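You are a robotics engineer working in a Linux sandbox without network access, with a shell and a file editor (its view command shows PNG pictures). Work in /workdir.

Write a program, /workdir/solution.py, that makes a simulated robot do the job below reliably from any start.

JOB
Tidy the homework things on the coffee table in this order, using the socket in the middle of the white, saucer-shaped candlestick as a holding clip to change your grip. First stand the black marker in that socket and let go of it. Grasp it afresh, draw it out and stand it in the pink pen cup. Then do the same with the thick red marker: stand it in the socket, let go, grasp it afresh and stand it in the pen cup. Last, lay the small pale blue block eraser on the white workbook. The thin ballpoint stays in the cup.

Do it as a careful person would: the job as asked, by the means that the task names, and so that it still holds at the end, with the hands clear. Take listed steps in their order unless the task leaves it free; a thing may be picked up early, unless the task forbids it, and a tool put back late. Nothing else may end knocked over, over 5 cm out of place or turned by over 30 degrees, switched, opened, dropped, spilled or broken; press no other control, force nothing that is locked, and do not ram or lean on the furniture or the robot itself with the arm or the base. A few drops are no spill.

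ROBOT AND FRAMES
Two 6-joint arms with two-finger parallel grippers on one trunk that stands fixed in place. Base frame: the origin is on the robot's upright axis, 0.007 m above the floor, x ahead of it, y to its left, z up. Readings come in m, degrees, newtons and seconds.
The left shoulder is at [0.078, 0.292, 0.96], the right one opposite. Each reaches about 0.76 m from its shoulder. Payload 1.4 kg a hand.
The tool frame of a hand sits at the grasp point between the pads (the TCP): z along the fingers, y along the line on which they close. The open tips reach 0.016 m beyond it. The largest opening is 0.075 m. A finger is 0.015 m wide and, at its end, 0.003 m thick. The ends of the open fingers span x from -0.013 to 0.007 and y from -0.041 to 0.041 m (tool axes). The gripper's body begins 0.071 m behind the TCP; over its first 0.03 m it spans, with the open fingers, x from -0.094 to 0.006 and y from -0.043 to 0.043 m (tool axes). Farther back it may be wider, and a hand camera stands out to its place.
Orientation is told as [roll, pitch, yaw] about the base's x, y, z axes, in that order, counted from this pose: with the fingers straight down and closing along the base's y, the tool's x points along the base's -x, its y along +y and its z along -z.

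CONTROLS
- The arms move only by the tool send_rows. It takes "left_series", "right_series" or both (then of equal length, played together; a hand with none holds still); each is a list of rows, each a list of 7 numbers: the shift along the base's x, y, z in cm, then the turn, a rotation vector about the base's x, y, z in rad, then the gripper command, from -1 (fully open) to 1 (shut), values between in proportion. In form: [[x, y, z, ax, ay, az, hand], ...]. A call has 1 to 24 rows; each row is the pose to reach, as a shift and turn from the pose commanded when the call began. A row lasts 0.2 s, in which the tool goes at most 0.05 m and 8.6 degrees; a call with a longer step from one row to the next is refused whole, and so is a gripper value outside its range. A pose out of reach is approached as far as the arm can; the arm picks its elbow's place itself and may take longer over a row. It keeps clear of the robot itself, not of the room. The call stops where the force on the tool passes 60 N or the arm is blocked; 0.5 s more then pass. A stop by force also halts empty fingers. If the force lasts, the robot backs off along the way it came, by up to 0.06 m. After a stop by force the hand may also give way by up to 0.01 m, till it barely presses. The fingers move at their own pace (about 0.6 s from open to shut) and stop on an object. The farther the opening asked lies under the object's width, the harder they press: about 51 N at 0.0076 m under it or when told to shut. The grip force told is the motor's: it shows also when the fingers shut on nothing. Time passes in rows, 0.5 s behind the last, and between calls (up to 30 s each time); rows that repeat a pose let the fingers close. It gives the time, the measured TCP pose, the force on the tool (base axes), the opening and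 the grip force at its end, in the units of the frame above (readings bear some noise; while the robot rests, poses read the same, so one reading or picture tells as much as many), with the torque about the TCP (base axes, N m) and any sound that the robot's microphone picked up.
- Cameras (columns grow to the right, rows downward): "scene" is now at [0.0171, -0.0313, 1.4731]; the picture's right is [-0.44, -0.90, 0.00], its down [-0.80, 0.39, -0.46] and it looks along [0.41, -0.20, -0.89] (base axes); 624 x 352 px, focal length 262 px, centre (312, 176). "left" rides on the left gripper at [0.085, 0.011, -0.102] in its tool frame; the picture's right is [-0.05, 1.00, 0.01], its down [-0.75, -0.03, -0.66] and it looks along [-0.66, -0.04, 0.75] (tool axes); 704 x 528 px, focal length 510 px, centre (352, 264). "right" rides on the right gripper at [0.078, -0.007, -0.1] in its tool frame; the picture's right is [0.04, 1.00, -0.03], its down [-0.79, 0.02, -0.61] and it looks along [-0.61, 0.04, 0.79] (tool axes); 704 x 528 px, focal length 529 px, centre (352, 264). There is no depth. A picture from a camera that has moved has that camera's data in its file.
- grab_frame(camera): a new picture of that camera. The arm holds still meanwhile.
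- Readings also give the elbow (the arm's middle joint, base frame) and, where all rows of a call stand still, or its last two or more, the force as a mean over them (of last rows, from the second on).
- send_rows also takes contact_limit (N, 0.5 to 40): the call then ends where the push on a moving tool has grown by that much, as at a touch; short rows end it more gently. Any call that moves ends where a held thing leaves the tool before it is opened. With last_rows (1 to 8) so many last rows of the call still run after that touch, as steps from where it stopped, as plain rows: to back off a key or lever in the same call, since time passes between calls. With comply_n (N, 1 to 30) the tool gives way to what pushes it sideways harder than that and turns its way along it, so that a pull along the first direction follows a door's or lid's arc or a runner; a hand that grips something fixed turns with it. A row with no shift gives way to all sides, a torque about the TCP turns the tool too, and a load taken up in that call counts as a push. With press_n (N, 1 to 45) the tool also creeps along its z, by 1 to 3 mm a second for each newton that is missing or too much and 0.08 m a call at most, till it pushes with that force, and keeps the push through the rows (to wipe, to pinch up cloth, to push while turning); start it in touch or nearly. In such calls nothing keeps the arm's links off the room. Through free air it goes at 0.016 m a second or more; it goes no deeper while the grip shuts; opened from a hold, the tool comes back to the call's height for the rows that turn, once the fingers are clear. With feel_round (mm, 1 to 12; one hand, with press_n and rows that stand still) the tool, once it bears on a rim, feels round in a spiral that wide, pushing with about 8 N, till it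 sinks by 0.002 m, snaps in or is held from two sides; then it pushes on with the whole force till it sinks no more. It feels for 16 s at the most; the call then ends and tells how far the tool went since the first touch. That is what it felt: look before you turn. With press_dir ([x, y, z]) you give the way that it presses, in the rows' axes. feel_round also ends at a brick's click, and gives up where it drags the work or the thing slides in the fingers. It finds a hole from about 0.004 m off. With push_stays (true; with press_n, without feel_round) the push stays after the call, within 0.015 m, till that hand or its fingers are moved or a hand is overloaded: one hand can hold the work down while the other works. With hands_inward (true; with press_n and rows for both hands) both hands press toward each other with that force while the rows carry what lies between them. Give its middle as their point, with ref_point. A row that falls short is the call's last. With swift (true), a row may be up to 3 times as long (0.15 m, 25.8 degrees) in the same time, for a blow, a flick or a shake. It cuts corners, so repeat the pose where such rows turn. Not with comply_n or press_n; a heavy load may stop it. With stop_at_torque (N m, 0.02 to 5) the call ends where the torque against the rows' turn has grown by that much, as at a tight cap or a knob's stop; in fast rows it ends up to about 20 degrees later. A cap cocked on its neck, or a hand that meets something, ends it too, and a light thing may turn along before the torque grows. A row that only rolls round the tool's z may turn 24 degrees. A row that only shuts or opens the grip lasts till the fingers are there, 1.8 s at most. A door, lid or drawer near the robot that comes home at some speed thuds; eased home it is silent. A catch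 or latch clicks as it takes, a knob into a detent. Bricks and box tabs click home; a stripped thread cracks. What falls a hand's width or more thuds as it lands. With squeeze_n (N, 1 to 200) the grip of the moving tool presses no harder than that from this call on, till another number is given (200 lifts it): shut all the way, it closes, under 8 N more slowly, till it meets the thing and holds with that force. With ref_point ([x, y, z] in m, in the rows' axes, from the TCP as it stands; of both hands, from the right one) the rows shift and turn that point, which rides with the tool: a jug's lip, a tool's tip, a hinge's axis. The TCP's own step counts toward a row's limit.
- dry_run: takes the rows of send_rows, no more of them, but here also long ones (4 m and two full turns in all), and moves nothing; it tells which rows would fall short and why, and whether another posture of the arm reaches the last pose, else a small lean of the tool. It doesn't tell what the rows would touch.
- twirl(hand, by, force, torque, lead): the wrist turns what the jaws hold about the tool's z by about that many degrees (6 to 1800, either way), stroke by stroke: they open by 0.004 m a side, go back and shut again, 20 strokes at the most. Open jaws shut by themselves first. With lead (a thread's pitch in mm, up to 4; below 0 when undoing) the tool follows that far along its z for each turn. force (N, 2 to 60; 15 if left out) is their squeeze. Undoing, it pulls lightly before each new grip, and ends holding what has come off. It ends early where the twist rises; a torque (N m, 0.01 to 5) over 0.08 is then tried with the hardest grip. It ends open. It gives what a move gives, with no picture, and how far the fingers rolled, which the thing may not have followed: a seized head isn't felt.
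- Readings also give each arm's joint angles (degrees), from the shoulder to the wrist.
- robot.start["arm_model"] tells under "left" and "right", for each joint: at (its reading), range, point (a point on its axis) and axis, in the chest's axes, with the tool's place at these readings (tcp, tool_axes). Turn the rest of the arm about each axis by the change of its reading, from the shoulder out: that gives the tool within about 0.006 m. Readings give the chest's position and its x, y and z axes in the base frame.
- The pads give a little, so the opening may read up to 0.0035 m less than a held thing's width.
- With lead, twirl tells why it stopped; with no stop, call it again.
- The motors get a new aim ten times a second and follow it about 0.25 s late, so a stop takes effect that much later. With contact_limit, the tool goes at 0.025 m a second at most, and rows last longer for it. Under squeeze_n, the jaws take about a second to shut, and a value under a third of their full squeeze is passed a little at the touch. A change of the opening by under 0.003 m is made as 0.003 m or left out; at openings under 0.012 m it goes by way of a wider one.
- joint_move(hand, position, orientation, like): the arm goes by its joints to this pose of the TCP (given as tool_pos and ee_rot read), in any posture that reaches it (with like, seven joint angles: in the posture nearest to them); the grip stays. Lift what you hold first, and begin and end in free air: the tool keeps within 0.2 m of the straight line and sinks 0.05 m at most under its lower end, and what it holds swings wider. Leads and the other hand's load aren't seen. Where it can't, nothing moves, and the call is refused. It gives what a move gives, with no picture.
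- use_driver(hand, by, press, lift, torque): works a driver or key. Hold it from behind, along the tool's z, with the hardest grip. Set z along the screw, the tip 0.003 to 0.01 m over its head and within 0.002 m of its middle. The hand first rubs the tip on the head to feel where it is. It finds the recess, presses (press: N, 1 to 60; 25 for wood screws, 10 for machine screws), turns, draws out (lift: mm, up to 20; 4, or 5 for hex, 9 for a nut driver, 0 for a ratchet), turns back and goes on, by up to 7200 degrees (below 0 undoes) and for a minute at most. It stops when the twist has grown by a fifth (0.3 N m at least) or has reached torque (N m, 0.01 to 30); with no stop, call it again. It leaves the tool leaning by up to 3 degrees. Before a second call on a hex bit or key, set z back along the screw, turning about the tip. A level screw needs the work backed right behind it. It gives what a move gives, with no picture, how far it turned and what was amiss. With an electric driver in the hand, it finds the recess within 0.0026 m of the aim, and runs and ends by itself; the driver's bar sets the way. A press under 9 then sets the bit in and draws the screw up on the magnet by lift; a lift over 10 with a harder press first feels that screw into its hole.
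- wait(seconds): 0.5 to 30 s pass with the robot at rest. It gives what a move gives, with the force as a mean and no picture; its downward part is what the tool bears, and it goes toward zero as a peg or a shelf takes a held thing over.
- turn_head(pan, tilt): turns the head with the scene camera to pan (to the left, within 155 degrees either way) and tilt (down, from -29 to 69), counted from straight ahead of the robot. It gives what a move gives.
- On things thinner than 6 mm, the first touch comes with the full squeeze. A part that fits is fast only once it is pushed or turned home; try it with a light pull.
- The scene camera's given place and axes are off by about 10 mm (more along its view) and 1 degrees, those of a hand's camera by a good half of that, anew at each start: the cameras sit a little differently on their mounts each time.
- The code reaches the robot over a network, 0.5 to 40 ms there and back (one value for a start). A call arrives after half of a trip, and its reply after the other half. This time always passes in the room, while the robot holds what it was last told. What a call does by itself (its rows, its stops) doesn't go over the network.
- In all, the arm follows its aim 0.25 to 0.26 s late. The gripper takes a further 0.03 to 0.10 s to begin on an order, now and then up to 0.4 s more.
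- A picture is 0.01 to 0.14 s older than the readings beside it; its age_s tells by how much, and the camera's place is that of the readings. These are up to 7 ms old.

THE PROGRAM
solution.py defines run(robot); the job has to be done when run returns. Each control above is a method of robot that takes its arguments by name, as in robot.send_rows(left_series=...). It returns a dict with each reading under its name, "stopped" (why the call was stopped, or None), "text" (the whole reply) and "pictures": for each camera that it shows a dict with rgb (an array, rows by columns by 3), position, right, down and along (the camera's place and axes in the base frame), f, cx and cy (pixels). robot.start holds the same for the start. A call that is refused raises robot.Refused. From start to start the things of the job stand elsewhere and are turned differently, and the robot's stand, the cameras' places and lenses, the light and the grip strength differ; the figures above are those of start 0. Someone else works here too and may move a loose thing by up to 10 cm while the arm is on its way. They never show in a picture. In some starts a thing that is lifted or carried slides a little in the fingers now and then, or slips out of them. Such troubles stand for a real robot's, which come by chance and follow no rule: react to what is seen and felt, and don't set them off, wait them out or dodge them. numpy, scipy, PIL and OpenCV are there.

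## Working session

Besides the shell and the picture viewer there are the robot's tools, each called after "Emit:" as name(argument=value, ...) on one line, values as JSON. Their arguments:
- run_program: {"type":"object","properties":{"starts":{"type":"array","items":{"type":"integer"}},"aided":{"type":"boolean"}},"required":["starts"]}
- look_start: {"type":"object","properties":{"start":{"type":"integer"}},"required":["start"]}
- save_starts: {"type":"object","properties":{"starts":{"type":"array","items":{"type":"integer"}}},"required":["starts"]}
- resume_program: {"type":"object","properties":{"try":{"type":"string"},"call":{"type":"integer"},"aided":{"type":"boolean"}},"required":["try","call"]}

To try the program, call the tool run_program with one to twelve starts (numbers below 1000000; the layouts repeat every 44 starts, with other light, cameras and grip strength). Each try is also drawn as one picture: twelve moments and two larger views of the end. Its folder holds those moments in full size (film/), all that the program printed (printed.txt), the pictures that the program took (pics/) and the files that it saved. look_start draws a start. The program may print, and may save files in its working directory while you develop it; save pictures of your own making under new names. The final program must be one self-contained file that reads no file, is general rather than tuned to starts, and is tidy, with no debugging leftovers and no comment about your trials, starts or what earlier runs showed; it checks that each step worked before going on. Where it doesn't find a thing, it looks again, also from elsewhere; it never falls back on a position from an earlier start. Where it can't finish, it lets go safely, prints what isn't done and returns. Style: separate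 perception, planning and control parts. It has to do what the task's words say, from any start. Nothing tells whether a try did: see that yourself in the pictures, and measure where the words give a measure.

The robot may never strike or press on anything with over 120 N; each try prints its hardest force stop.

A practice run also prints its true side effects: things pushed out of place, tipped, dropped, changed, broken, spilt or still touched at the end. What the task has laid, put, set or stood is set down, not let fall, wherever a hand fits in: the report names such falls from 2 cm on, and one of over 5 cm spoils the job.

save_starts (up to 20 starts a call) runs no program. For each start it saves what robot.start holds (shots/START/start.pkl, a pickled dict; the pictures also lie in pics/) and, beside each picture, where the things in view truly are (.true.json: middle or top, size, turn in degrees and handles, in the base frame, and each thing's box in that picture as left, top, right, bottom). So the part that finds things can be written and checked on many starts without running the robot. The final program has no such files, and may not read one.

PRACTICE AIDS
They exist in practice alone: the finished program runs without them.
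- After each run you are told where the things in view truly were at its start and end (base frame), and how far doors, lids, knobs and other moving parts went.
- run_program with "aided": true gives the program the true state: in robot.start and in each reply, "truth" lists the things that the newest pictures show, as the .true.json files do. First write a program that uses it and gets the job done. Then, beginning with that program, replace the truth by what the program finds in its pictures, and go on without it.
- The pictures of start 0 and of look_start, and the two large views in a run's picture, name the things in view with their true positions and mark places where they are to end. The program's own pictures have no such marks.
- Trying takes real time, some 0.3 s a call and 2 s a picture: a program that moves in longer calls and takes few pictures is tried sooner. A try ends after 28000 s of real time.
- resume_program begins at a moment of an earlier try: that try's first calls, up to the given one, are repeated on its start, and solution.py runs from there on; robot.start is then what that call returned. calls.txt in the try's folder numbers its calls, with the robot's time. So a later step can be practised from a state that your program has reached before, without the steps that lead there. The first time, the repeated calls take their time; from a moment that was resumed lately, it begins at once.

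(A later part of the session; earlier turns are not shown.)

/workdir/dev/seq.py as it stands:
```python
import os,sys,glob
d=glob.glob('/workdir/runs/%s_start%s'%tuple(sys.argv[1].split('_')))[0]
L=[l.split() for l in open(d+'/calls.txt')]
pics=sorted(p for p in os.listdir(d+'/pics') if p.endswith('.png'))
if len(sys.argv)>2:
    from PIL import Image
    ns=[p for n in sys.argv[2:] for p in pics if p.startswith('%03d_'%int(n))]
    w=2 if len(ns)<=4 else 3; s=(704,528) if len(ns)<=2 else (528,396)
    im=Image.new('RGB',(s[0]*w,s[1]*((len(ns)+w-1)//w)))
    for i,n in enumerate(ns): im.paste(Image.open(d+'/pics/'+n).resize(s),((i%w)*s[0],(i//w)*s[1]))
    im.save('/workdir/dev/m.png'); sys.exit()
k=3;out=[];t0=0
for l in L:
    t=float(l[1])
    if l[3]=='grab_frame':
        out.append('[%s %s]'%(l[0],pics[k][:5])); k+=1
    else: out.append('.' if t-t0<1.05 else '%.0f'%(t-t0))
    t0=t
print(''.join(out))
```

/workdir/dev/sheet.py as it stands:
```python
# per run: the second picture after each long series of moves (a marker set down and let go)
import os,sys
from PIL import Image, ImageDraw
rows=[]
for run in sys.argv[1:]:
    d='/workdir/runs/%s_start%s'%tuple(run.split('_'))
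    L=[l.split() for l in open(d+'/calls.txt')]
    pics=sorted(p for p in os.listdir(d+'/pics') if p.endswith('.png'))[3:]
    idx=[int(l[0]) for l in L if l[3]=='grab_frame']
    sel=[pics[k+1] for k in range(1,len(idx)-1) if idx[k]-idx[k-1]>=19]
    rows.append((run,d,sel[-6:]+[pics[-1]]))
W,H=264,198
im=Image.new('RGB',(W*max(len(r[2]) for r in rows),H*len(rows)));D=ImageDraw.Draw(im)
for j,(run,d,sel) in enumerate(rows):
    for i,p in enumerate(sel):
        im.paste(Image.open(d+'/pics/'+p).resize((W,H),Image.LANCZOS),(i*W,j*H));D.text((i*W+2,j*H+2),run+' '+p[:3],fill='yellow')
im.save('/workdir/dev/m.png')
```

View /workdir/dev/m.png

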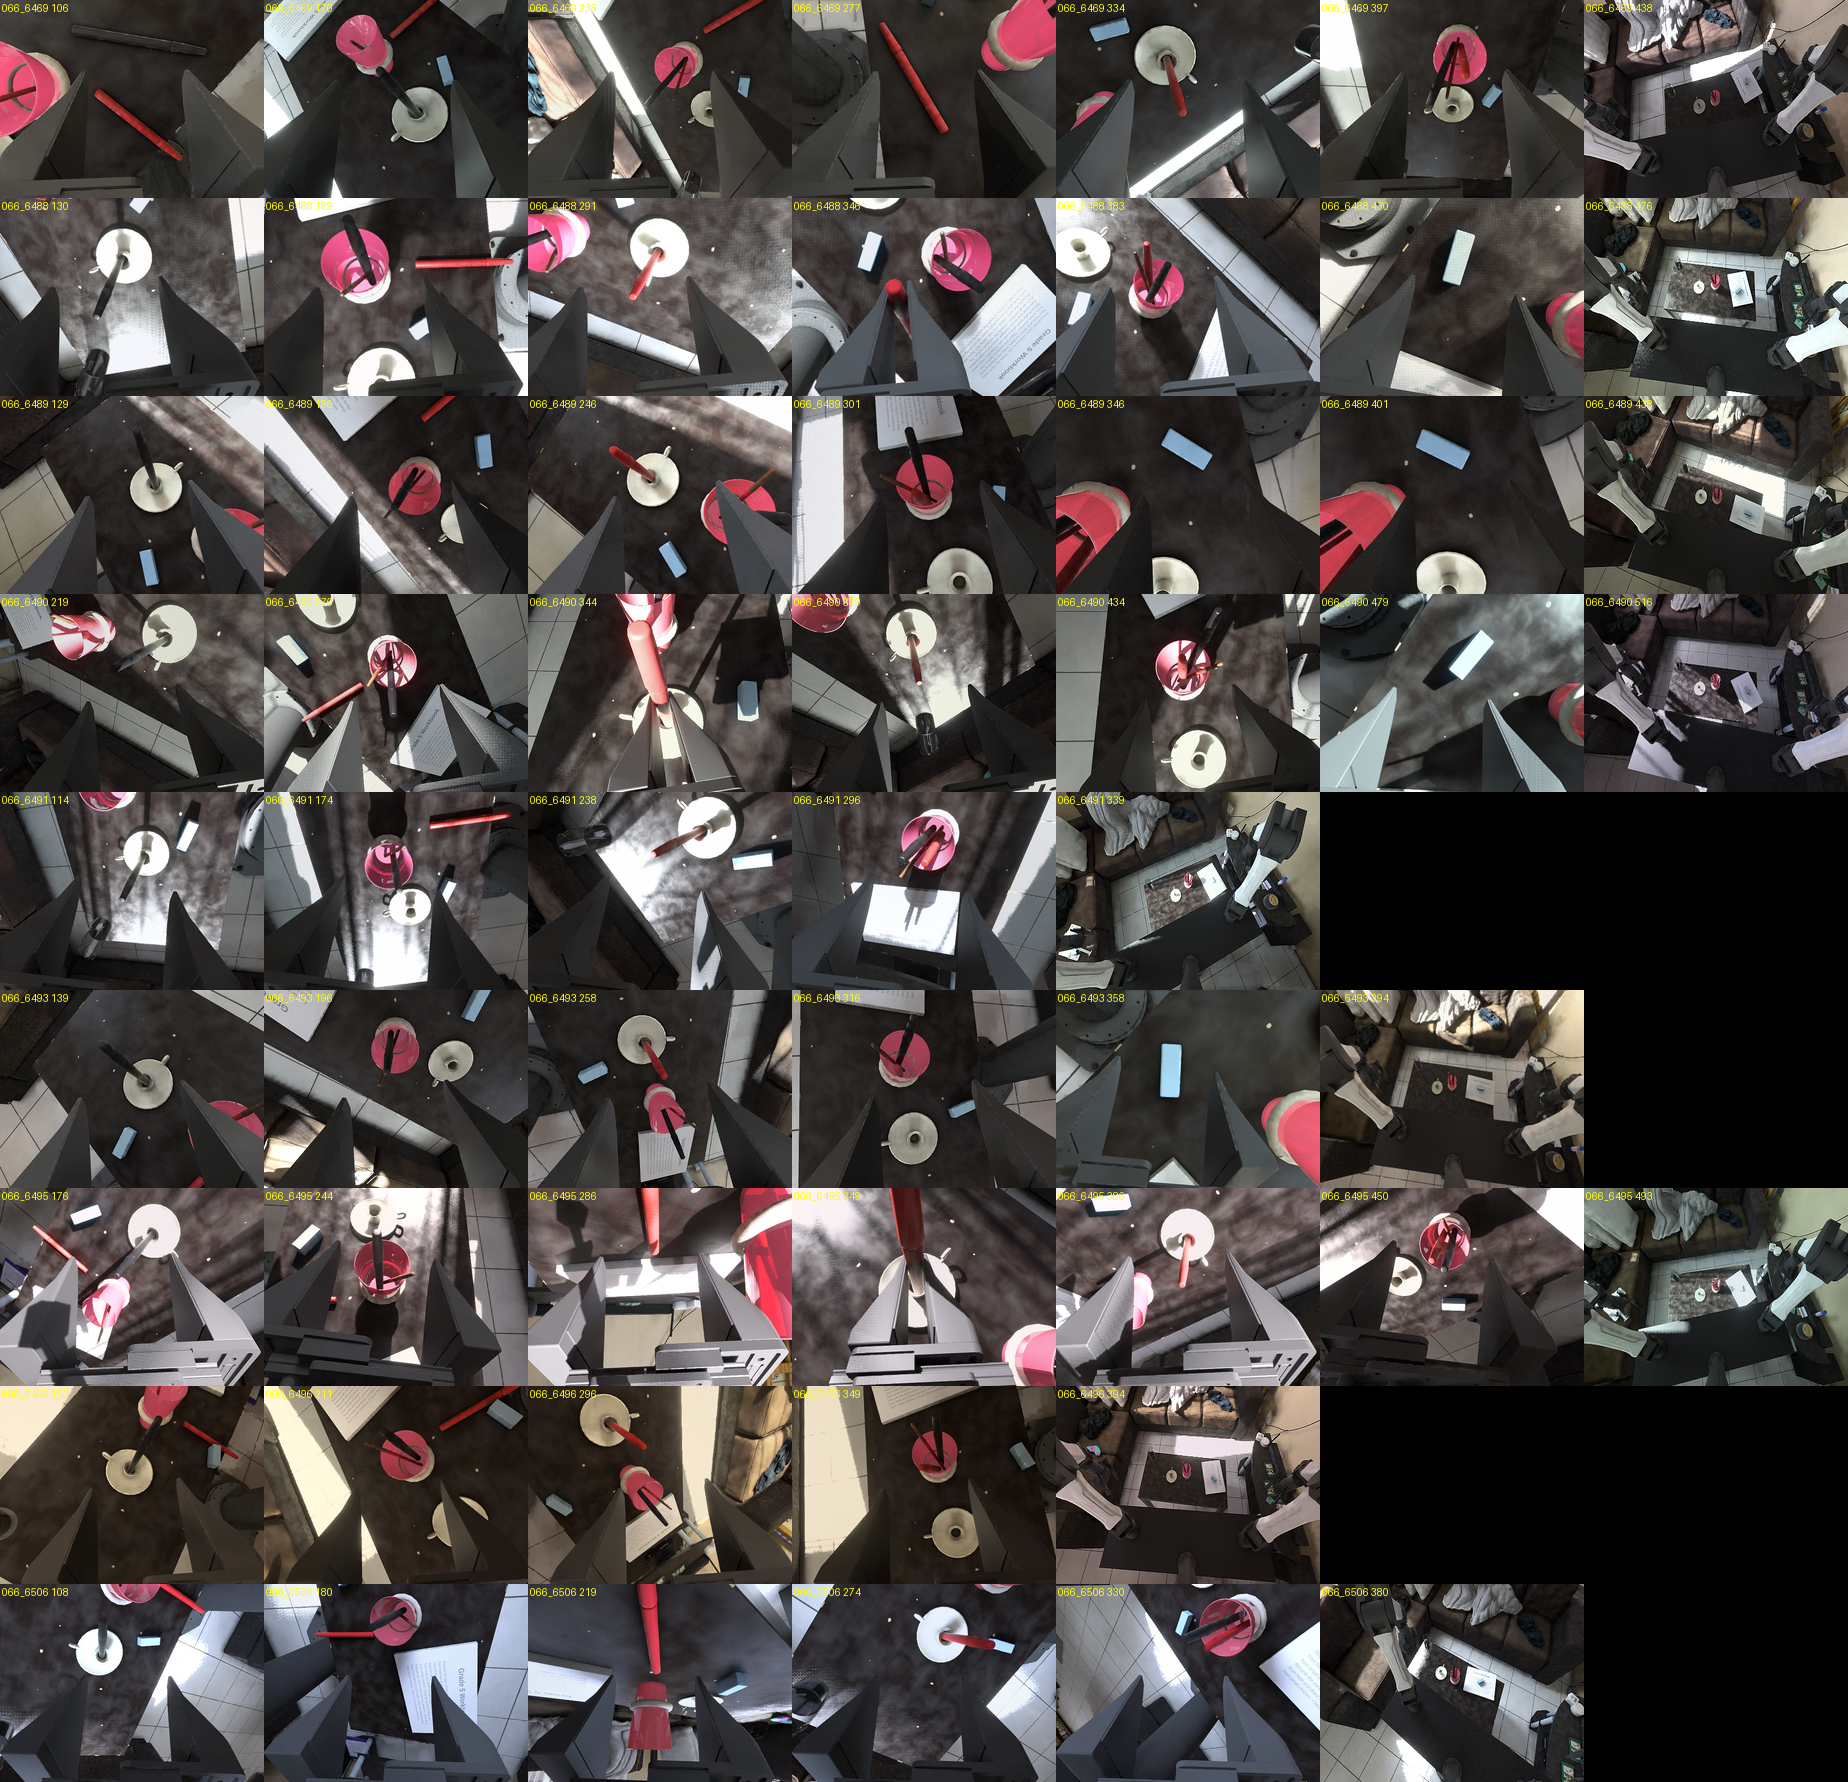

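Emit:
run_program(starts=[6470,6471,6472,6473,6474,6497,6500,6511,6550])

```text
start 6470: the program ran to its end; ended at 718 s after 485 calls; force stops 0; side effects: none; picture: runs/067_start6470/film.png
truly, at the start (base frame, m): marker middle [0.399, -0.133, 0.461], turned -92.0 degrees; white candlestick top [0.563, 0.141, 0.459], turned -2.0 degrees; marker middle [0.396, -0.063, 0.461], turned -92.0 degrees; eraser middle [0.424, 0.029, 0.467], turned 142.0 degrees; workbook middle [0.615, -0.333, 0.46], turned 170.0 degrees; ballpoint pen middle [0.601, -0.042, 0.54], turned -75.0 degrees; pen cup middle [0.582, -0.048, 0.516], turned -74.0 degrees; enamel candlestick middle [0.576, 0.14, 0.471], turned -2.0 degrees; coffee table middle [0.567, 0.001, 0.231], turned -93.0 degrees
truly, at the end (base frame, m): marker middle [0.585, -0.035, 0.565], turned -19.0 degrees; white candlestick top [0.573, 0.142, 0.459], turned -2.0 degrees; marker middle [0.595, -0.059, 0.55], turned 5.0 degrees; eraser middle [0.617, -0.336, 0.481], turned 80.0 degrees; workbook middle [0.615, -0.333, 0.46], turned 170.0 degrees
Trying again: the black marker is not seen where it was.

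start 6471: the program ran to its end; ended at 460 s after 300 calls; force stops 0; side effects: none; picture: runs/067_start6471/film.png
truly, at the start (base frame, m): marker middle [0.298, -0.235, 0.438], turned -94.0 degrees; white candlestick top [0.48, -0.031, 0.436], turned 114.0 degrees; pen cup top [0.48, -0.154, 0.435], turned -137.0 degrees; marker middle [0.287, -0.211, 0.438], turned -94.0 degrees; eraser middle [0.341, -0.133, 0.444], turned -115.0 degrees; workbook middle [0.402, -0.484, 0.438], turned -14.0 degrees; ballpoint pen middle [0.494, -0.168, 0.518], turned -138.0 degrees; pen cup middle [0.48, -0.154, 0.494], turned -137.0 degrees; enamel candlestick middle [0.475, -0.019, 0.448], turned 114.0 degrees; coffee table middle [0.456, -0.155, 0.215], turned -95.0 degrees
truly, at the end (base frame, m): marker middle [0.47, -0.163, 0.542], turned 76.0 degrees; white candlestick top [0.485, -0.028, 0.436], turned 115.0 degrees; marker middle [0.494, -0.133, 0.527], turned 173.0 degrees; eraser middle [0.404, -0.485, 0.458], turned -164.0 degrees; workbook middle [0.404, -0.485, 0.438], turned -14.0 degrees

start 6472: the program ran to its end; ended at 606 s after 377 calls; force stops 0; side effects: none; picture: runs/067_start6472/film.png
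truly, at the start (base frame, m): marker middle [0.386, -0.055, 0.431], turned -87.0 degrees; white candlestick top [0.517, 0.179, 0.429], turned 3.0 degrees; marker middle [0.383, -0.079, 0.431], turned -87.0 degrees; eraser middle [0.348, 0.008, 0.438], turned 151.0 degrees; workbook middle [0.561, -0.257, 0.431], turned 170.0 degrees; ballpoint pen middle [0.564, 0.022, 0.51], turned -88.0 degrees; pen cup middle [0.545, 0.02, 0.486], turned -87.0 degrees; enamel candlestick middle [0.529, 0.179, 0.441], turned 3.0 degrees; coffee table middle [0.532, 0.039, 0.212], turned -89.0 degrees
truly, at the end (base frame, m): marker middle [0.552, 0.051, 0.535], turned -83.0 degrees; white candlestick top [0.518, 0.18, 0.429], turned 3.0 degrees; marker middle [0.538, -0.002, 0.519], turned 126.0 degrees; eraser middle [0.562, -0.258, 0.452], turned 99.0 degrees; workbook middle [0.561, -0.257, 0.431], turned 170.0 degrees
Trying again: the pen cup is not seen where it was.

start 6473: the program ran to its end; ended at 582 s after 349 calls; force stops 0; side effects: none; picture: runs/067_start6473/film.png
truly, at the start (base frame, m): marker middle [0.325, 0.062, 0.429], turned -88.0 degrees; white candlestick top [0.457, 0.294, 0.427], turned 2.0 degrees; marker middle [0.323, 0.038, 0.429], turned -88.0 degrees; eraser middle [0.354, 0.24, 0.434], turned -16.0 degrees; workbook middle [0.49, -0.188, 0.428], turned -149.0 degrees; ballpoint pen middle [0.503, 0.136, 0.508], turned -88.0 degrees; pen cup middle [0.484, 0.135, 0.484], turned -88.0 degrees; enamel candlestick middle [0.469, 0.294, 0.439], turned 2.0 degrees; coffee table middle [0.471, 0.154, 0.211], turned -89.0 degrees; glass middle [0.617, 0.526, 0.486], turned -88.0 degrees
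truly, at the end (base frame, m): marker middle [0.482, 0.148, 0.533], turned 158.0 degrees; white candlestick top [0.458, 0.294, 0.427], turned 2.0 degrees; marker middle [0.484, 0.127, 0.518], turned 27.0 degrees; eraser middle [0.485, -0.187, 0.448], turned 1.0 degrees; workbook middle [0.49, -0.188, 0.428], turned -149.0 degrees

start 6474: the program ran to its end; ended at 551 s after 315 calls; force stops 0; side effects: none; picture: runs/067_start6474/film.png
truly, at the start (base frame, m): marker middle [0.316, -0.034, 0.455], turned -90.0 degrees; white candlestick top [0.472, 0.246, 0.453], turned 0.0 degrees; marker middle [0.311, 0.036, 0.455], turned -90.0 degrees; eraser middle [0.385, 0.084, 0.461], turned -72.0 degrees; workbook middle [0.577, -0.269, 0.455], turned 173.0 degrees; ballpoint pen middle [0.518, 0.095, 0.534], turned -40.0 degrees; pen cup middle [0.506, 0.079, 0.51], turned -39.0 degrees; enamel candlestick middle [0.484, 0.246, 0.465], turned 0.0 degrees; coffee table middle [0.48, 0.106, 0.223], turned -91.0 degrees; glass middle [0.651, 0.497, 0.513], turned -90.0 degrees
truly, at the end (base frame, m): marker middle [0.529, 0.085, 0.552], turned -179.0 degrees; white candlestick top [0.475, 0.246, 0.453], turned 1.0 degrees; marker middle [0.504, 0.069, 0.544], turned 177.0 degrees; eraser middle [0.579, -0.27, 0.475], turned -118.0 degrees; workbook middle [0.577, -0.269, 0.455], turned 173.0 degrees; round speaker pairing button middle [0.181, -0.813, 0.476], slid to -0.0 (shut 0.0, open 0.002)
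truly, parts that move: round speaker pairing button slides from 0 (shut) to 2 (open) mm: -0 at the start, -0 to -0 on the way, -0 at the end
Trying again: the red marker is not seen where it was.

start 6497: the program ran to its end; ended at 648 s after 379 calls; force stops 0; side effects: none; picture: runs/067_start6497/film.png
truly, at the start (base frame, m): marker middle [0.277, -0.128, 0.452], turned -86.0 degrees; white candlestick top [0.415, 0.159, 0.45], turned 4.0 degrees; marker middle [0.268, -0.06, 0.452], turned -86.0 degrees; eraser middle [0.298, -0.005, 0.457], turned 172.0 degrees; workbook middle [0.433, -0.328, 0.452], turned 136.0 degrees; ballpoint pen middle [0.434, -0.021, 0.531], turned 73.0 degrees; pen cup middle [0.454, -0.026, 0.507], turned 74.0 degrees; enamel candlestick middle [0.427, 0.16, 0.462], turned 4.0 degrees; coffee table middle [0.432, 0.02, 0.222], turned -88.0 degrees
truly, at the end (base frame, m): marker middle [0.445, -0.013, 0.556], turned -170.0 degrees; white candlestick top [0.415, 0.159, 0.45], turned 4.0 degrees; marker middle [0.429, -0.031, 0.54], turned 63.0 degrees; eraser middle [0.428, -0.327, 0.471], turned 125.0 degrees; workbook middle [0.433, -0.328, 0.452], turned 136.0 degrees; glass middle [0.577, 0.416, 0.51], turned -86.0 degrees

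start 6500: the program ran to its end; ended at 822 s after 483 calls; force stops 0; side effects: none; picture: runs/067_start6500/film.png
truly, at the start (base frame, m): marker middle [0.537, 0.084, 0.447], turned 94.0 degrees; white candlestick top [0.408, -0.157, 0.445], turned -176.0 degrees; marker middle [0.551, 0.062, 0.447], turned 94.0 degrees; eraser middle [0.566, -0.078, 0.454], turned 132.0 degrees; workbook middle [0.354, 0.33, 0.447], turned -175.0 degrees; ballpoint pen middle [0.363, -0.038, 0.527], turned -160.0 degrees; pen cup middle [0.356, -0.02, 0.503], turned -159.0 degrees; enamel candlestick middle [0.395, -0.158, 0.457], turned -176.0 degrees; coffee table middle [0.39, -0.018, 0.221], turned 92.0 degrees; glass middle [0.249, -0.409, 0.505], turned 94.0 degrees
truly, at the end (base frame, m): marker middle [0.375, -0.011, 0.545], turned -168.0 degrees; white candlestick top [0.408, -0.157, 0.445], turned -176.0 degrees; pen cup top [0.354, -0.018, 0.444], turned -159.0 degrees; marker middle [0.352, -0.028, 0.537], turned 72.0 degrees; eraser middle [0.357, 0.331, 0.468], turned -145.0 degrees; workbook middle [0.354, 0.333, 0.447], turned -176.0 degrees; glass middle [0.249, -0.409, 0.505], turned 94.0 degrees
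Trying again: the red marker is not seen where it was.

start 6511: the program ran to its end; ended at 637 s after 394 calls; force stops 0; side effects: none; picture: runs/067_start6511/film.png
truly, at the start (base frame, m): marker middle [0.302, -0.089, 0.447], turned -88.0 degrees; white candlestick top [0.447, 0.194, 0.445], turned 2.0 degrees; marker middle [0.294, -0.02, 0.447], turned -88.0 degrees; eraser middle [0.294, 0.159, 0.453], turned 58.0 degrees; workbook middle [0.539, -0.294, 0.447], turned -74.0 degrees; ballpoint pen middle [0.469, 0.029, 0.526], turned 24.0 degrees; enamel candlestick middle [0.46, 0.195, 0.457], turned 2.0 degrees; pen cup middle [0.478, 0.012, 0.502], turned 24.0 degrees; coffee table middle [0.46, 0.055, 0.218], turned -90.0 degrees; glass middle [0.616, 0.446, 0.505], turned -88.0 degrees
truly, at the end (base frame, m): marker middle [0.488, 0.018, 0.551], turned 17.0 degrees; white candlestick top [0.446, 0.195, 0.445], turned 2.0 degrees; pen cup top [0.478, 0.012, 0.444], turned 24.0 degrees; marker middle [0.468, 0.008, 0.536], turned 23.0 degrees; eraser middle [0.54, -0.292, 0.467], turned -24.0 degrees; workbook middle [0.539, -0.294, 0.447], turned -74.0 degrees

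start 6550: the program ran to its end; ended at 505 s after 310 calls; force stops 0; side effects: none; picture: runs/067_start6550/film.png
truly, at the start (base frame, m): marker middle [0.274, 0.122, 0.449], turned -85.0 degrees; white candlestick top [0.406, 0.411, 0.447], turned 5.0 degrees; marker middle [0.263, 0.19, 0.449], turned -85.0 degrees; eraser middle [0.301, 0.33, 0.454], turned 116.0 degrees; workbook middle [0.553, 0.031, 0.449], turned -76.0 degrees; ballpoint pen middle [0.458, 0.255, 0.528], turned -86.0 degrees; pen cup middle [0.439, 0.253, 0.504], turned -85.0 degrees; enamel candlestick middle [0.418, 0.412, 0.459], turned 5.0 degrees; coffee table middle [0.425, 0.272, 0.22], turned -87.0 degrees
truly, at the end (base frame, m): marker middle [0.441, 0.244, 0.553], turned 42.0 degrees; white candlestick top [0.407, 0.409, 0.447], turned 5.0 degrees; marker middle [0.44, 0.266, 0.538], turned 68.0 degrees; eraser middle [0.534, 0.065, 0.468], turned 75.0 degrees; workbook middle [0.553, 0.031, 0.449], turned -76.0 degrees; enamel candlestick middle [0.42, 0.41, 0.459], turned 5.0 degrees; glass middle [0.563, 0.669, 0.507], turned -85.0 degrees; pen cup middle [0.439, 0.254, 0.504], turned -86.0 degrees
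Trying again: the red marker is not seen where it was.
```

```bash
cd /workdir/dev && python3 sheet.py 067_6470 067_6471 067_6472 067_6473 067_6474 067_6497 067_6500 067_6511 067_6550
```

```text
(no output)
```

View /workdir/dev/m.png

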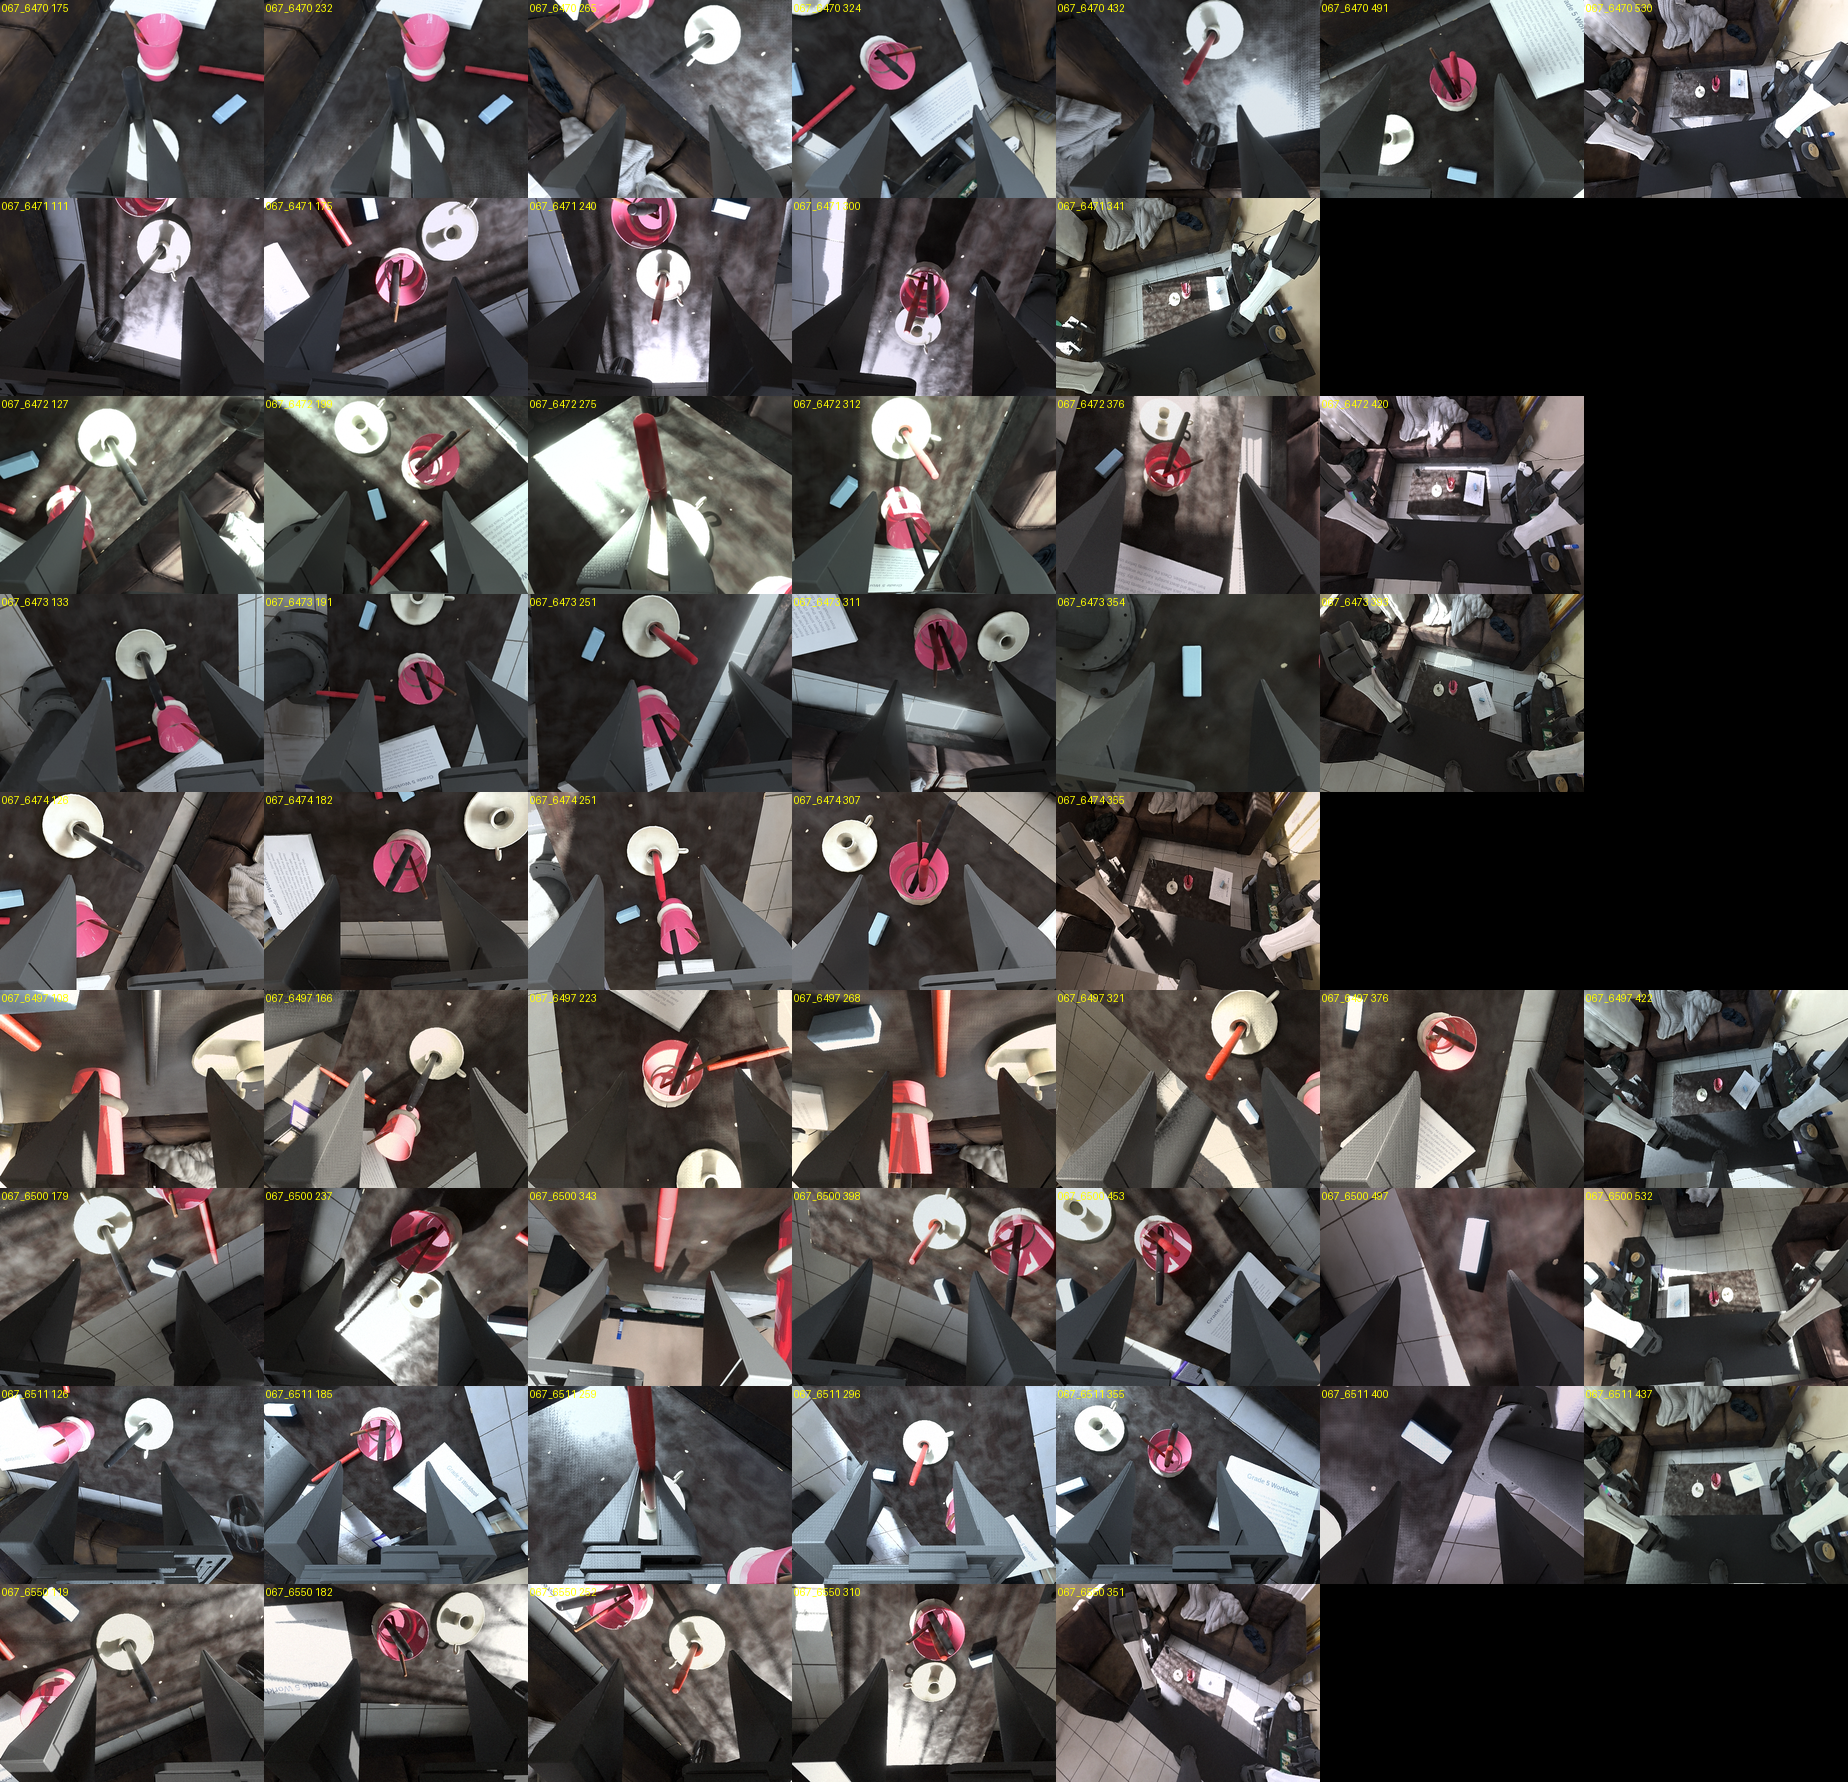

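Emit:
run_program(starts=[6475,6476,6477,6478,6479,6480,6481,6482,6483])

```text
start 6475: the program ran to its end; ended at 748 s after 430 calls; force stops 0; side effects: none; picture: runs/068_start6475/film.png
truly, at the start (base frame, m): marker middle [0.247, -0.076, 0.418], turned -92.0 degrees; white candlestick top [0.393, 0.144, 0.416], turned -2.0 degrees; marker middle [0.243, -0.101, 0.418], turned -92.0 degrees; workbook middle [0.424, -0.359, 0.418], turned -8.0 degrees; ballpoint pen middle [0.425, -0.032, 0.498], turned -83.0 degrees; pen cup middle [0.406, -0.035, 0.474], turned -82.0 degrees; enamel candlestick middle [0.406, 0.144, 0.428], turned -2.0 degrees; coffee table middle [0.397, 0.004, 0.203], turned -93.0 degrees; glass middle [0.567, 0.361, 0.476], turned -92.0 degrees
truly, at the end (base frame, m): marker middle [0.393, -0.013, 0.517], turned 152.0 degrees; white candlestick top [0.393, 0.144, 0.416], turned -2.0 degrees; pen cup top [0.406, -0.035, 0.415], turned -82.0 degrees; marker middle [0.404, -0.047, 0.507], turned -126.0 degrees; eraser middle [0.423, -0.358, 0.438], turned 62.0 degrees; workbook middle [0.424, -0.359, 0.418], turned -8.0 degrees

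start 6476: the program ran to its end; ended at 606 s after 350 calls; force stops 0; side effects: none; picture: runs/068_start6476/film.png
truly, at the start (base frame, m): marker middle [0.413, -0.077, 0.427], turned -89.0 degrees; white candlestick top [0.549, 0.15, 0.424], turned 1.0 degrees; marker middle [0.41, -0.102, 0.427], turned -89.0 degrees; eraser middle [0.426, 0.057, 0.433], turned -45.0 degrees; workbook middle [0.566, -0.33, 0.426], turned 39.0 degrees; ballpoint pen middle [0.597, -0.031, 0.506], turned -89.0 degrees; pen cup middle [0.577, -0.032, 0.482], turned -88.0 degrees; enamel candlestick middle [0.561, 0.15, 0.437], turned 1.0 degrees; coffee table middle [0.559, 0.01, 0.211], turned -91.0 degrees
truly, at the end (base frame, m): marker middle [0.579, -0.043, 0.531], turned 99.0 degrees; white candlestick top [0.549, 0.15, 0.424], turned 1.0 degrees; pen cup top [0.577, -0.032, 0.423], turned -88.0 degrees; marker middle [0.575, -0.019, 0.516], turned 129.0 degrees; eraser middle [0.571, -0.332, 0.447], turned -92.0 degrees; workbook middle [0.569, -0.33, 0.426], turned 38.0 degrees

start 6477: the program ran to its end; ended at 573 s after 361 calls; force stops 0; side effects: none; picture: runs/068_start6477/film.png
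truly, at the start (base frame, m): marker middle [0.342, -0.01, 0.452], turned -84.0 degrees; white candlestick top [0.461, 0.236, 0.449], turned 6.0 degrees; marker middle [0.327, 0.011, 0.452], turned -84.0 degrees; eraser middle [0.333, 0.092, 0.457], turned -158.0 degrees; workbook middle [0.562, -0.246, 0.451], turned 161.0 degrees; ballpoint pen middle [0.519, 0.082, 0.531], turned -84.0 degrees; pen cup middle [0.499, 0.079, 0.507], turned -84.0 degrees; enamel candlestick middle [0.474, 0.237, 0.461], turned 6.0 degrees; coffee table middle [0.485, 0.097, 0.225], turned -85.0 degrees; glass middle [0.61, 0.494, 0.509], turned -84.0 degrees
truly, at the end (base frame, m): marker middle [0.499, 0.095, 0.556], turned 111.0 degrees; white candlestick top [0.463, 0.238, 0.449], turned 6.0 degrees; marker middle [0.496, 0.053, 0.54], turned 19.0 degrees; eraser middle [0.564, -0.248, 0.471], turned 131.0 degrees; workbook middle [0.562, -0.246, 0.451], turned 161.0 degrees

start 6478: the program ran to its end; ended at 690 s after 388 calls; force stops 0; side effects: none; picture: runs/068_start6478/film.png
truly, at the start (base frame, m): marker middle [0.419, -0.103, 0.45], turned -97.0 degrees; white candlestick top [0.59, 0.109, 0.448], turned -7.0 degrees; marker middle [0.41, -0.079, 0.45], turned -97.0 degrees; eraser middle [0.398, 0.092, 0.455], turned 129.0 degrees; workbook middle [0.566, -0.342, 0.45], turned -177.0 degrees; ballpoint pen middle [0.587, -0.087, 0.529], turned 107.0 degrees; pen cup middle [0.606, -0.08, 0.505], turned 108.0 degrees; enamel candlestick middle [0.603, 0.108, 0.46], turned -7.0 degrees; coffee table middle [0.582, -0.031, 0.225], turned -98.0 degrees
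truly, at the end (base frame, m): marker middle [0.585, -0.07, 0.554], turned -85.0 degrees; white candlestick top [0.581, 0.11, 0.448], turned -7.0 degrees; eraser middle [0.571, -0.34, 0.469], turned 74.0 degrees; workbook middle [0.566, -0.342, 0.45], turned -177.0 degrees
Trying again: the red marker did not go down to the bottom of the cup.
The red marker was let go in the cup and is nowhere else, but is not plainly seen there.

start 6479: the program ran to its end; ended at 498 s after 336 calls; force stops 0; side effects: none; picture: runs/068_start6479/film.png
truly, at the start (base frame, m): marker middle [0.287, 0.137, 0.457], turned -86.0 degrees; white candlestick top [0.415, 0.38, 0.454], turned 4.0 degrees; marker middle [0.273, 0.16, 0.457], turned -86.0 degrees; eraser middle [0.35, 0.259, 0.463], turned 112.0 degrees; workbook middle [0.47, -0.068, 0.456], turned -172.0 degrees; ballpoint pen middle [0.467, 0.225, 0.536], turned -86.0 degrees; pen cup middle [0.448, 0.222, 0.512], turned -86.0 degrees; enamel candlestick middle [0.428, 0.381, 0.467], turned 4.0 degrees; coffee table middle [0.434, 0.241, 0.229], turned -87.0 degrees; glass middle [0.573, 0.636, 0.514], turned -86.0 degrees
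truly, at the end (base frame, m): marker middle [0.446, 0.234, 0.561], turned 33.0 degrees; white candlestick top [0.416, 0.377, 0.454], turned 5.0 degrees; marker middle [0.444, 0.212, 0.546], turned -24.0 degrees; eraser middle [0.473, -0.068, 0.477], turned 59.0 degrees; workbook middle [0.471, -0.068, 0.456], turned -172.0 degrees; enamel candlestick middle [0.428, 0.378, 0.467], turned 5.0 degrees; glass middle [0.573, 0.636, 0.514], turned -86.0 degrees

start 6480: the program ran to its end; ended at 655 s after 370 calls; force stops 0; side effects: none; picture: runs/068_start6480/film.png
truly, at the start (base frame, m): marker middle [0.332, -0.032, 0.43], turned -84.0 degrees; white candlestick top [0.45, 0.21, 0.428], turned 6.0 degrees; marker middle [0.331, -0.056, 0.43], turned -84.0 degrees; eraser middle [0.27, 0.144, 0.436], turned 57.0 degrees; workbook middle [0.587, -0.269, 0.43], turned -15.0 degrees; enamel candlestick middle [0.463, 0.211, 0.44], turned 6.0 degrees; ballpoint pen middle [0.455, 0.041, 0.509], turned 72.0 degrees; pen cup middle [0.474, 0.036, 0.485], turned 73.0 degrees; coffee table middle [0.473, 0.071, 0.209], turned -85.0 degrees; glass middle [0.597, 0.458, 0.488], turned -84.0 degrees
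truly, at the end (base frame, m): marker middle [0.475, 0.049, 0.534], turned 146.0 degrees; white candlestick top [0.449, 0.209, 0.428], turned 6.0 degrees; marker middle [0.468, 0.028, 0.519], turned -105.0 degrees; eraser middle [0.589, -0.267, 0.45], turned -65.0 degrees; workbook middle [0.588, -0.268, 0.43], turned -15.0 degrees

start 6481: the program ran to its end; ended at 801 s after 495 calls; force stops 0; side effects: none; picture: runs/068_start6481/film.png
truly, at the start (base frame, m): marker middle [0.562, 0.018, 0.449], turned 87.0 degrees; white candlestick top [0.381, -0.23, 0.447], turned -132.0 degrees; marker middle [0.563, -0.052, 0.449], turned 87.0 degrees; eraser middle [0.574, -0.199, 0.454], turned 5.0 degrees; workbook middle [0.381, 0.268, 0.448], turned 6.0 degrees; ballpoint pen middle [0.376, -0.093, 0.528], turned 127.0 degrees; enamel candlestick middle [0.372, -0.24, 0.459], turned -132.0 degrees; pen cup middle [0.391, -0.08, 0.504], turned 128.0 degrees; coffee table middle [0.389, -0.112, 0.217], turned 85.0 degrees
truly, at the end (base frame, m): marker middle [0.377, -0.074, 0.553], turned -21.0 degrees; white candlestick top [0.383, -0.232, 0.447], turned -132.0 degrees; marker middle [0.394, -0.09, 0.538], turned -99.0 degrees; eraser middle [0.383, 0.266, 0.468], turned 156.0 degrees; workbook middle [0.381, 0.268, 0.448], turned 6.0 degrees

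start 6482: the program ran to its end; ended at 697 s after 449 calls; force stops 0; side effects: none; picture: runs/068_start6482/film.png
truly, at the start (base frame, m): marker middle [0.373, -0.021, 0.446], turned -96.0 degrees; white candlestick top [0.54, 0.192, 0.444], turned -6.0 degrees; marker middle [0.363, 0.002, 0.446], turned -96.0 degrees; eraser middle [0.418, 0.163, 0.451], turned -81.0 degrees; workbook middle [0.601, -0.212, 0.445], turned 94.0 degrees; ballpoint pen middle [0.529, 0.003, 0.525], turned 128.0 degrees; pen cup middle [0.544, 0.016, 0.501], turned 129.0 degrees; enamel candlestick middle [0.552, 0.19, 0.456], turned -6.0 degrees; coffee table middle [0.533, 0.052, 0.223], turned -98.0 degrees
truly, at the end (base frame, m): marker middle [0.532, 0.02, 0.55], turned 43.0 degrees; white candlestick top [0.541, 0.19, 0.444], turned -6.0 degrees; pen cup top [0.544, 0.016, 0.442], turned 129.0 degrees; marker middle [0.538, 0.04, 0.534], turned 9.0 degrees; eraser middle [0.605, -0.21, 0.465], turned 104.0 degrees; workbook middle [0.601, -0.212, 0.445], turned 94.0 degrees
Trying again: the eraser is not seen where it was.

start 6483: the program ran to its end; ended at 589 s after 353 calls; force stops 0; side effects: none; picture: runs/068_start6483/film.png
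truly, at the start (base frame, m): marker middle [0.317, 0.121, 0.432], turned -95.0 degrees; white candlestick top [0.475, 0.333, 0.43], turned -5.0 degrees; marker middle [0.311, 0.096, 0.432], turned -95.0 degrees; eraser middle [0.315, 0.303, 0.438], turned 179.0 degrees; workbook middle [0.532, -0.05, 0.431], turned -89.0 degrees; ballpoint pen middle [0.502, 0.171, 0.511], turned -95.0 degrees; pen cup middle [0.482, 0.172, 0.487], turned -95.0 degrees; enamel candlestick middle [0.487, 0.332, 0.442], turned -5.0 degrees; coffee table middle [0.472, 0.193, 0.216], turned -96.0 degrees; glass middle [0.661, 0.541, 0.489], turned -95.0 degrees
truly, at the end (base frame, m): marker middle [0.483, 0.142, 0.536], turned 74.0 degrees; white candlestick top [0.476, 0.333, 0.43], turned -4.0 degrees; marker middle [0.481, 0.184, 0.521], turned 8.0 degrees; eraser middle [0.537, -0.048, 0.452], turned 121.0 degrees; workbook middle [0.532, -0.05, 0.431], turned -89.0 degrees
Trying again: the eraser is not seen where it was.
```

```bash
cd /workdir/dev && python3 seq.py 068_6478 | tail -c 1300; ls /workdir/runs/068_start6478/film
```

```text
541[4 006_s]6[6 009_l]4[8 011_l]3[10 014_l]4[12 016_l]53[15 020_l]3[17 023_l]6[19 026_l]4[21 028_l]645[25 034_r]5[27 036_r]5[29 039_r]53[32 043_r]4[34 046_r]4[36 048_r]6[38 051_r]4[40 053_r]3[42 056_r]3[44 058_r]4[46 061_r]8453[51 068_l]21121....[61 079_l]21262[67 087_l]2[69 089_l]3[71 091_l]3[73 094_l]31[76 097_l]41[79 101_l]51......11...1.2222[99 123_l]5[101 126_l]4[103 128_l]1[105 130_l]2[107 132_l]6.[110 136_l]11113111122[122 149_l]2[124 151_l]3[126 153_l][127 154_s]211.........1........1216.[154 183_l]2[156 185_l]7461[161 191_r]6153[166 197_l]11111.....[177 208_l]31261[183 215_l]2[185 217_l]3[187 219_l]3[189 222_l]31[192 225_l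]51[195 228_l]511......1......2223[216 251_l]5[218 253_l]4[220 255_l]2[222 257_l]2[224 259_l]7.[227 263_l]12114111123[239 275_l]2[241 278_l]4[243 280_l][244 281_s]211..............46.[265 303_l]64[268 306_l]2[270 308_l]72[273 311_l]2[275 313_l]3[277 316_l][278 317_s]111..................12215[305 345_l]2[307 347_l]4[309 349_l]5[311 351_l]7[313 353_l]2[315 356_l]62[318 359_l]64[321 362_l]4[323 364_l]621[327 369_s]63[330 372_r]3[332 374_r]4[334 376_r]625[338 380_l]553[342 385_r]3[344 387_r]5[346 389_r]6162[351 394_l]6.63[356 400_r]21112...3125[369 413_s]21.......1215[383 427_r]4[385 429_r]41[388 432_s]
00_0s.png
01_32s.png
02_63s.png
03_108s.png
04_141s.png
05_199s.png
06_250s.png
07_355s.png
08_422s.png
09_558s.png
10_632s.png
11_690s.png
```

```bash
cd /workdir/dev && python3 seq.py 068_6478 316 345 347 349 351 432
```

```text
(no output)
```

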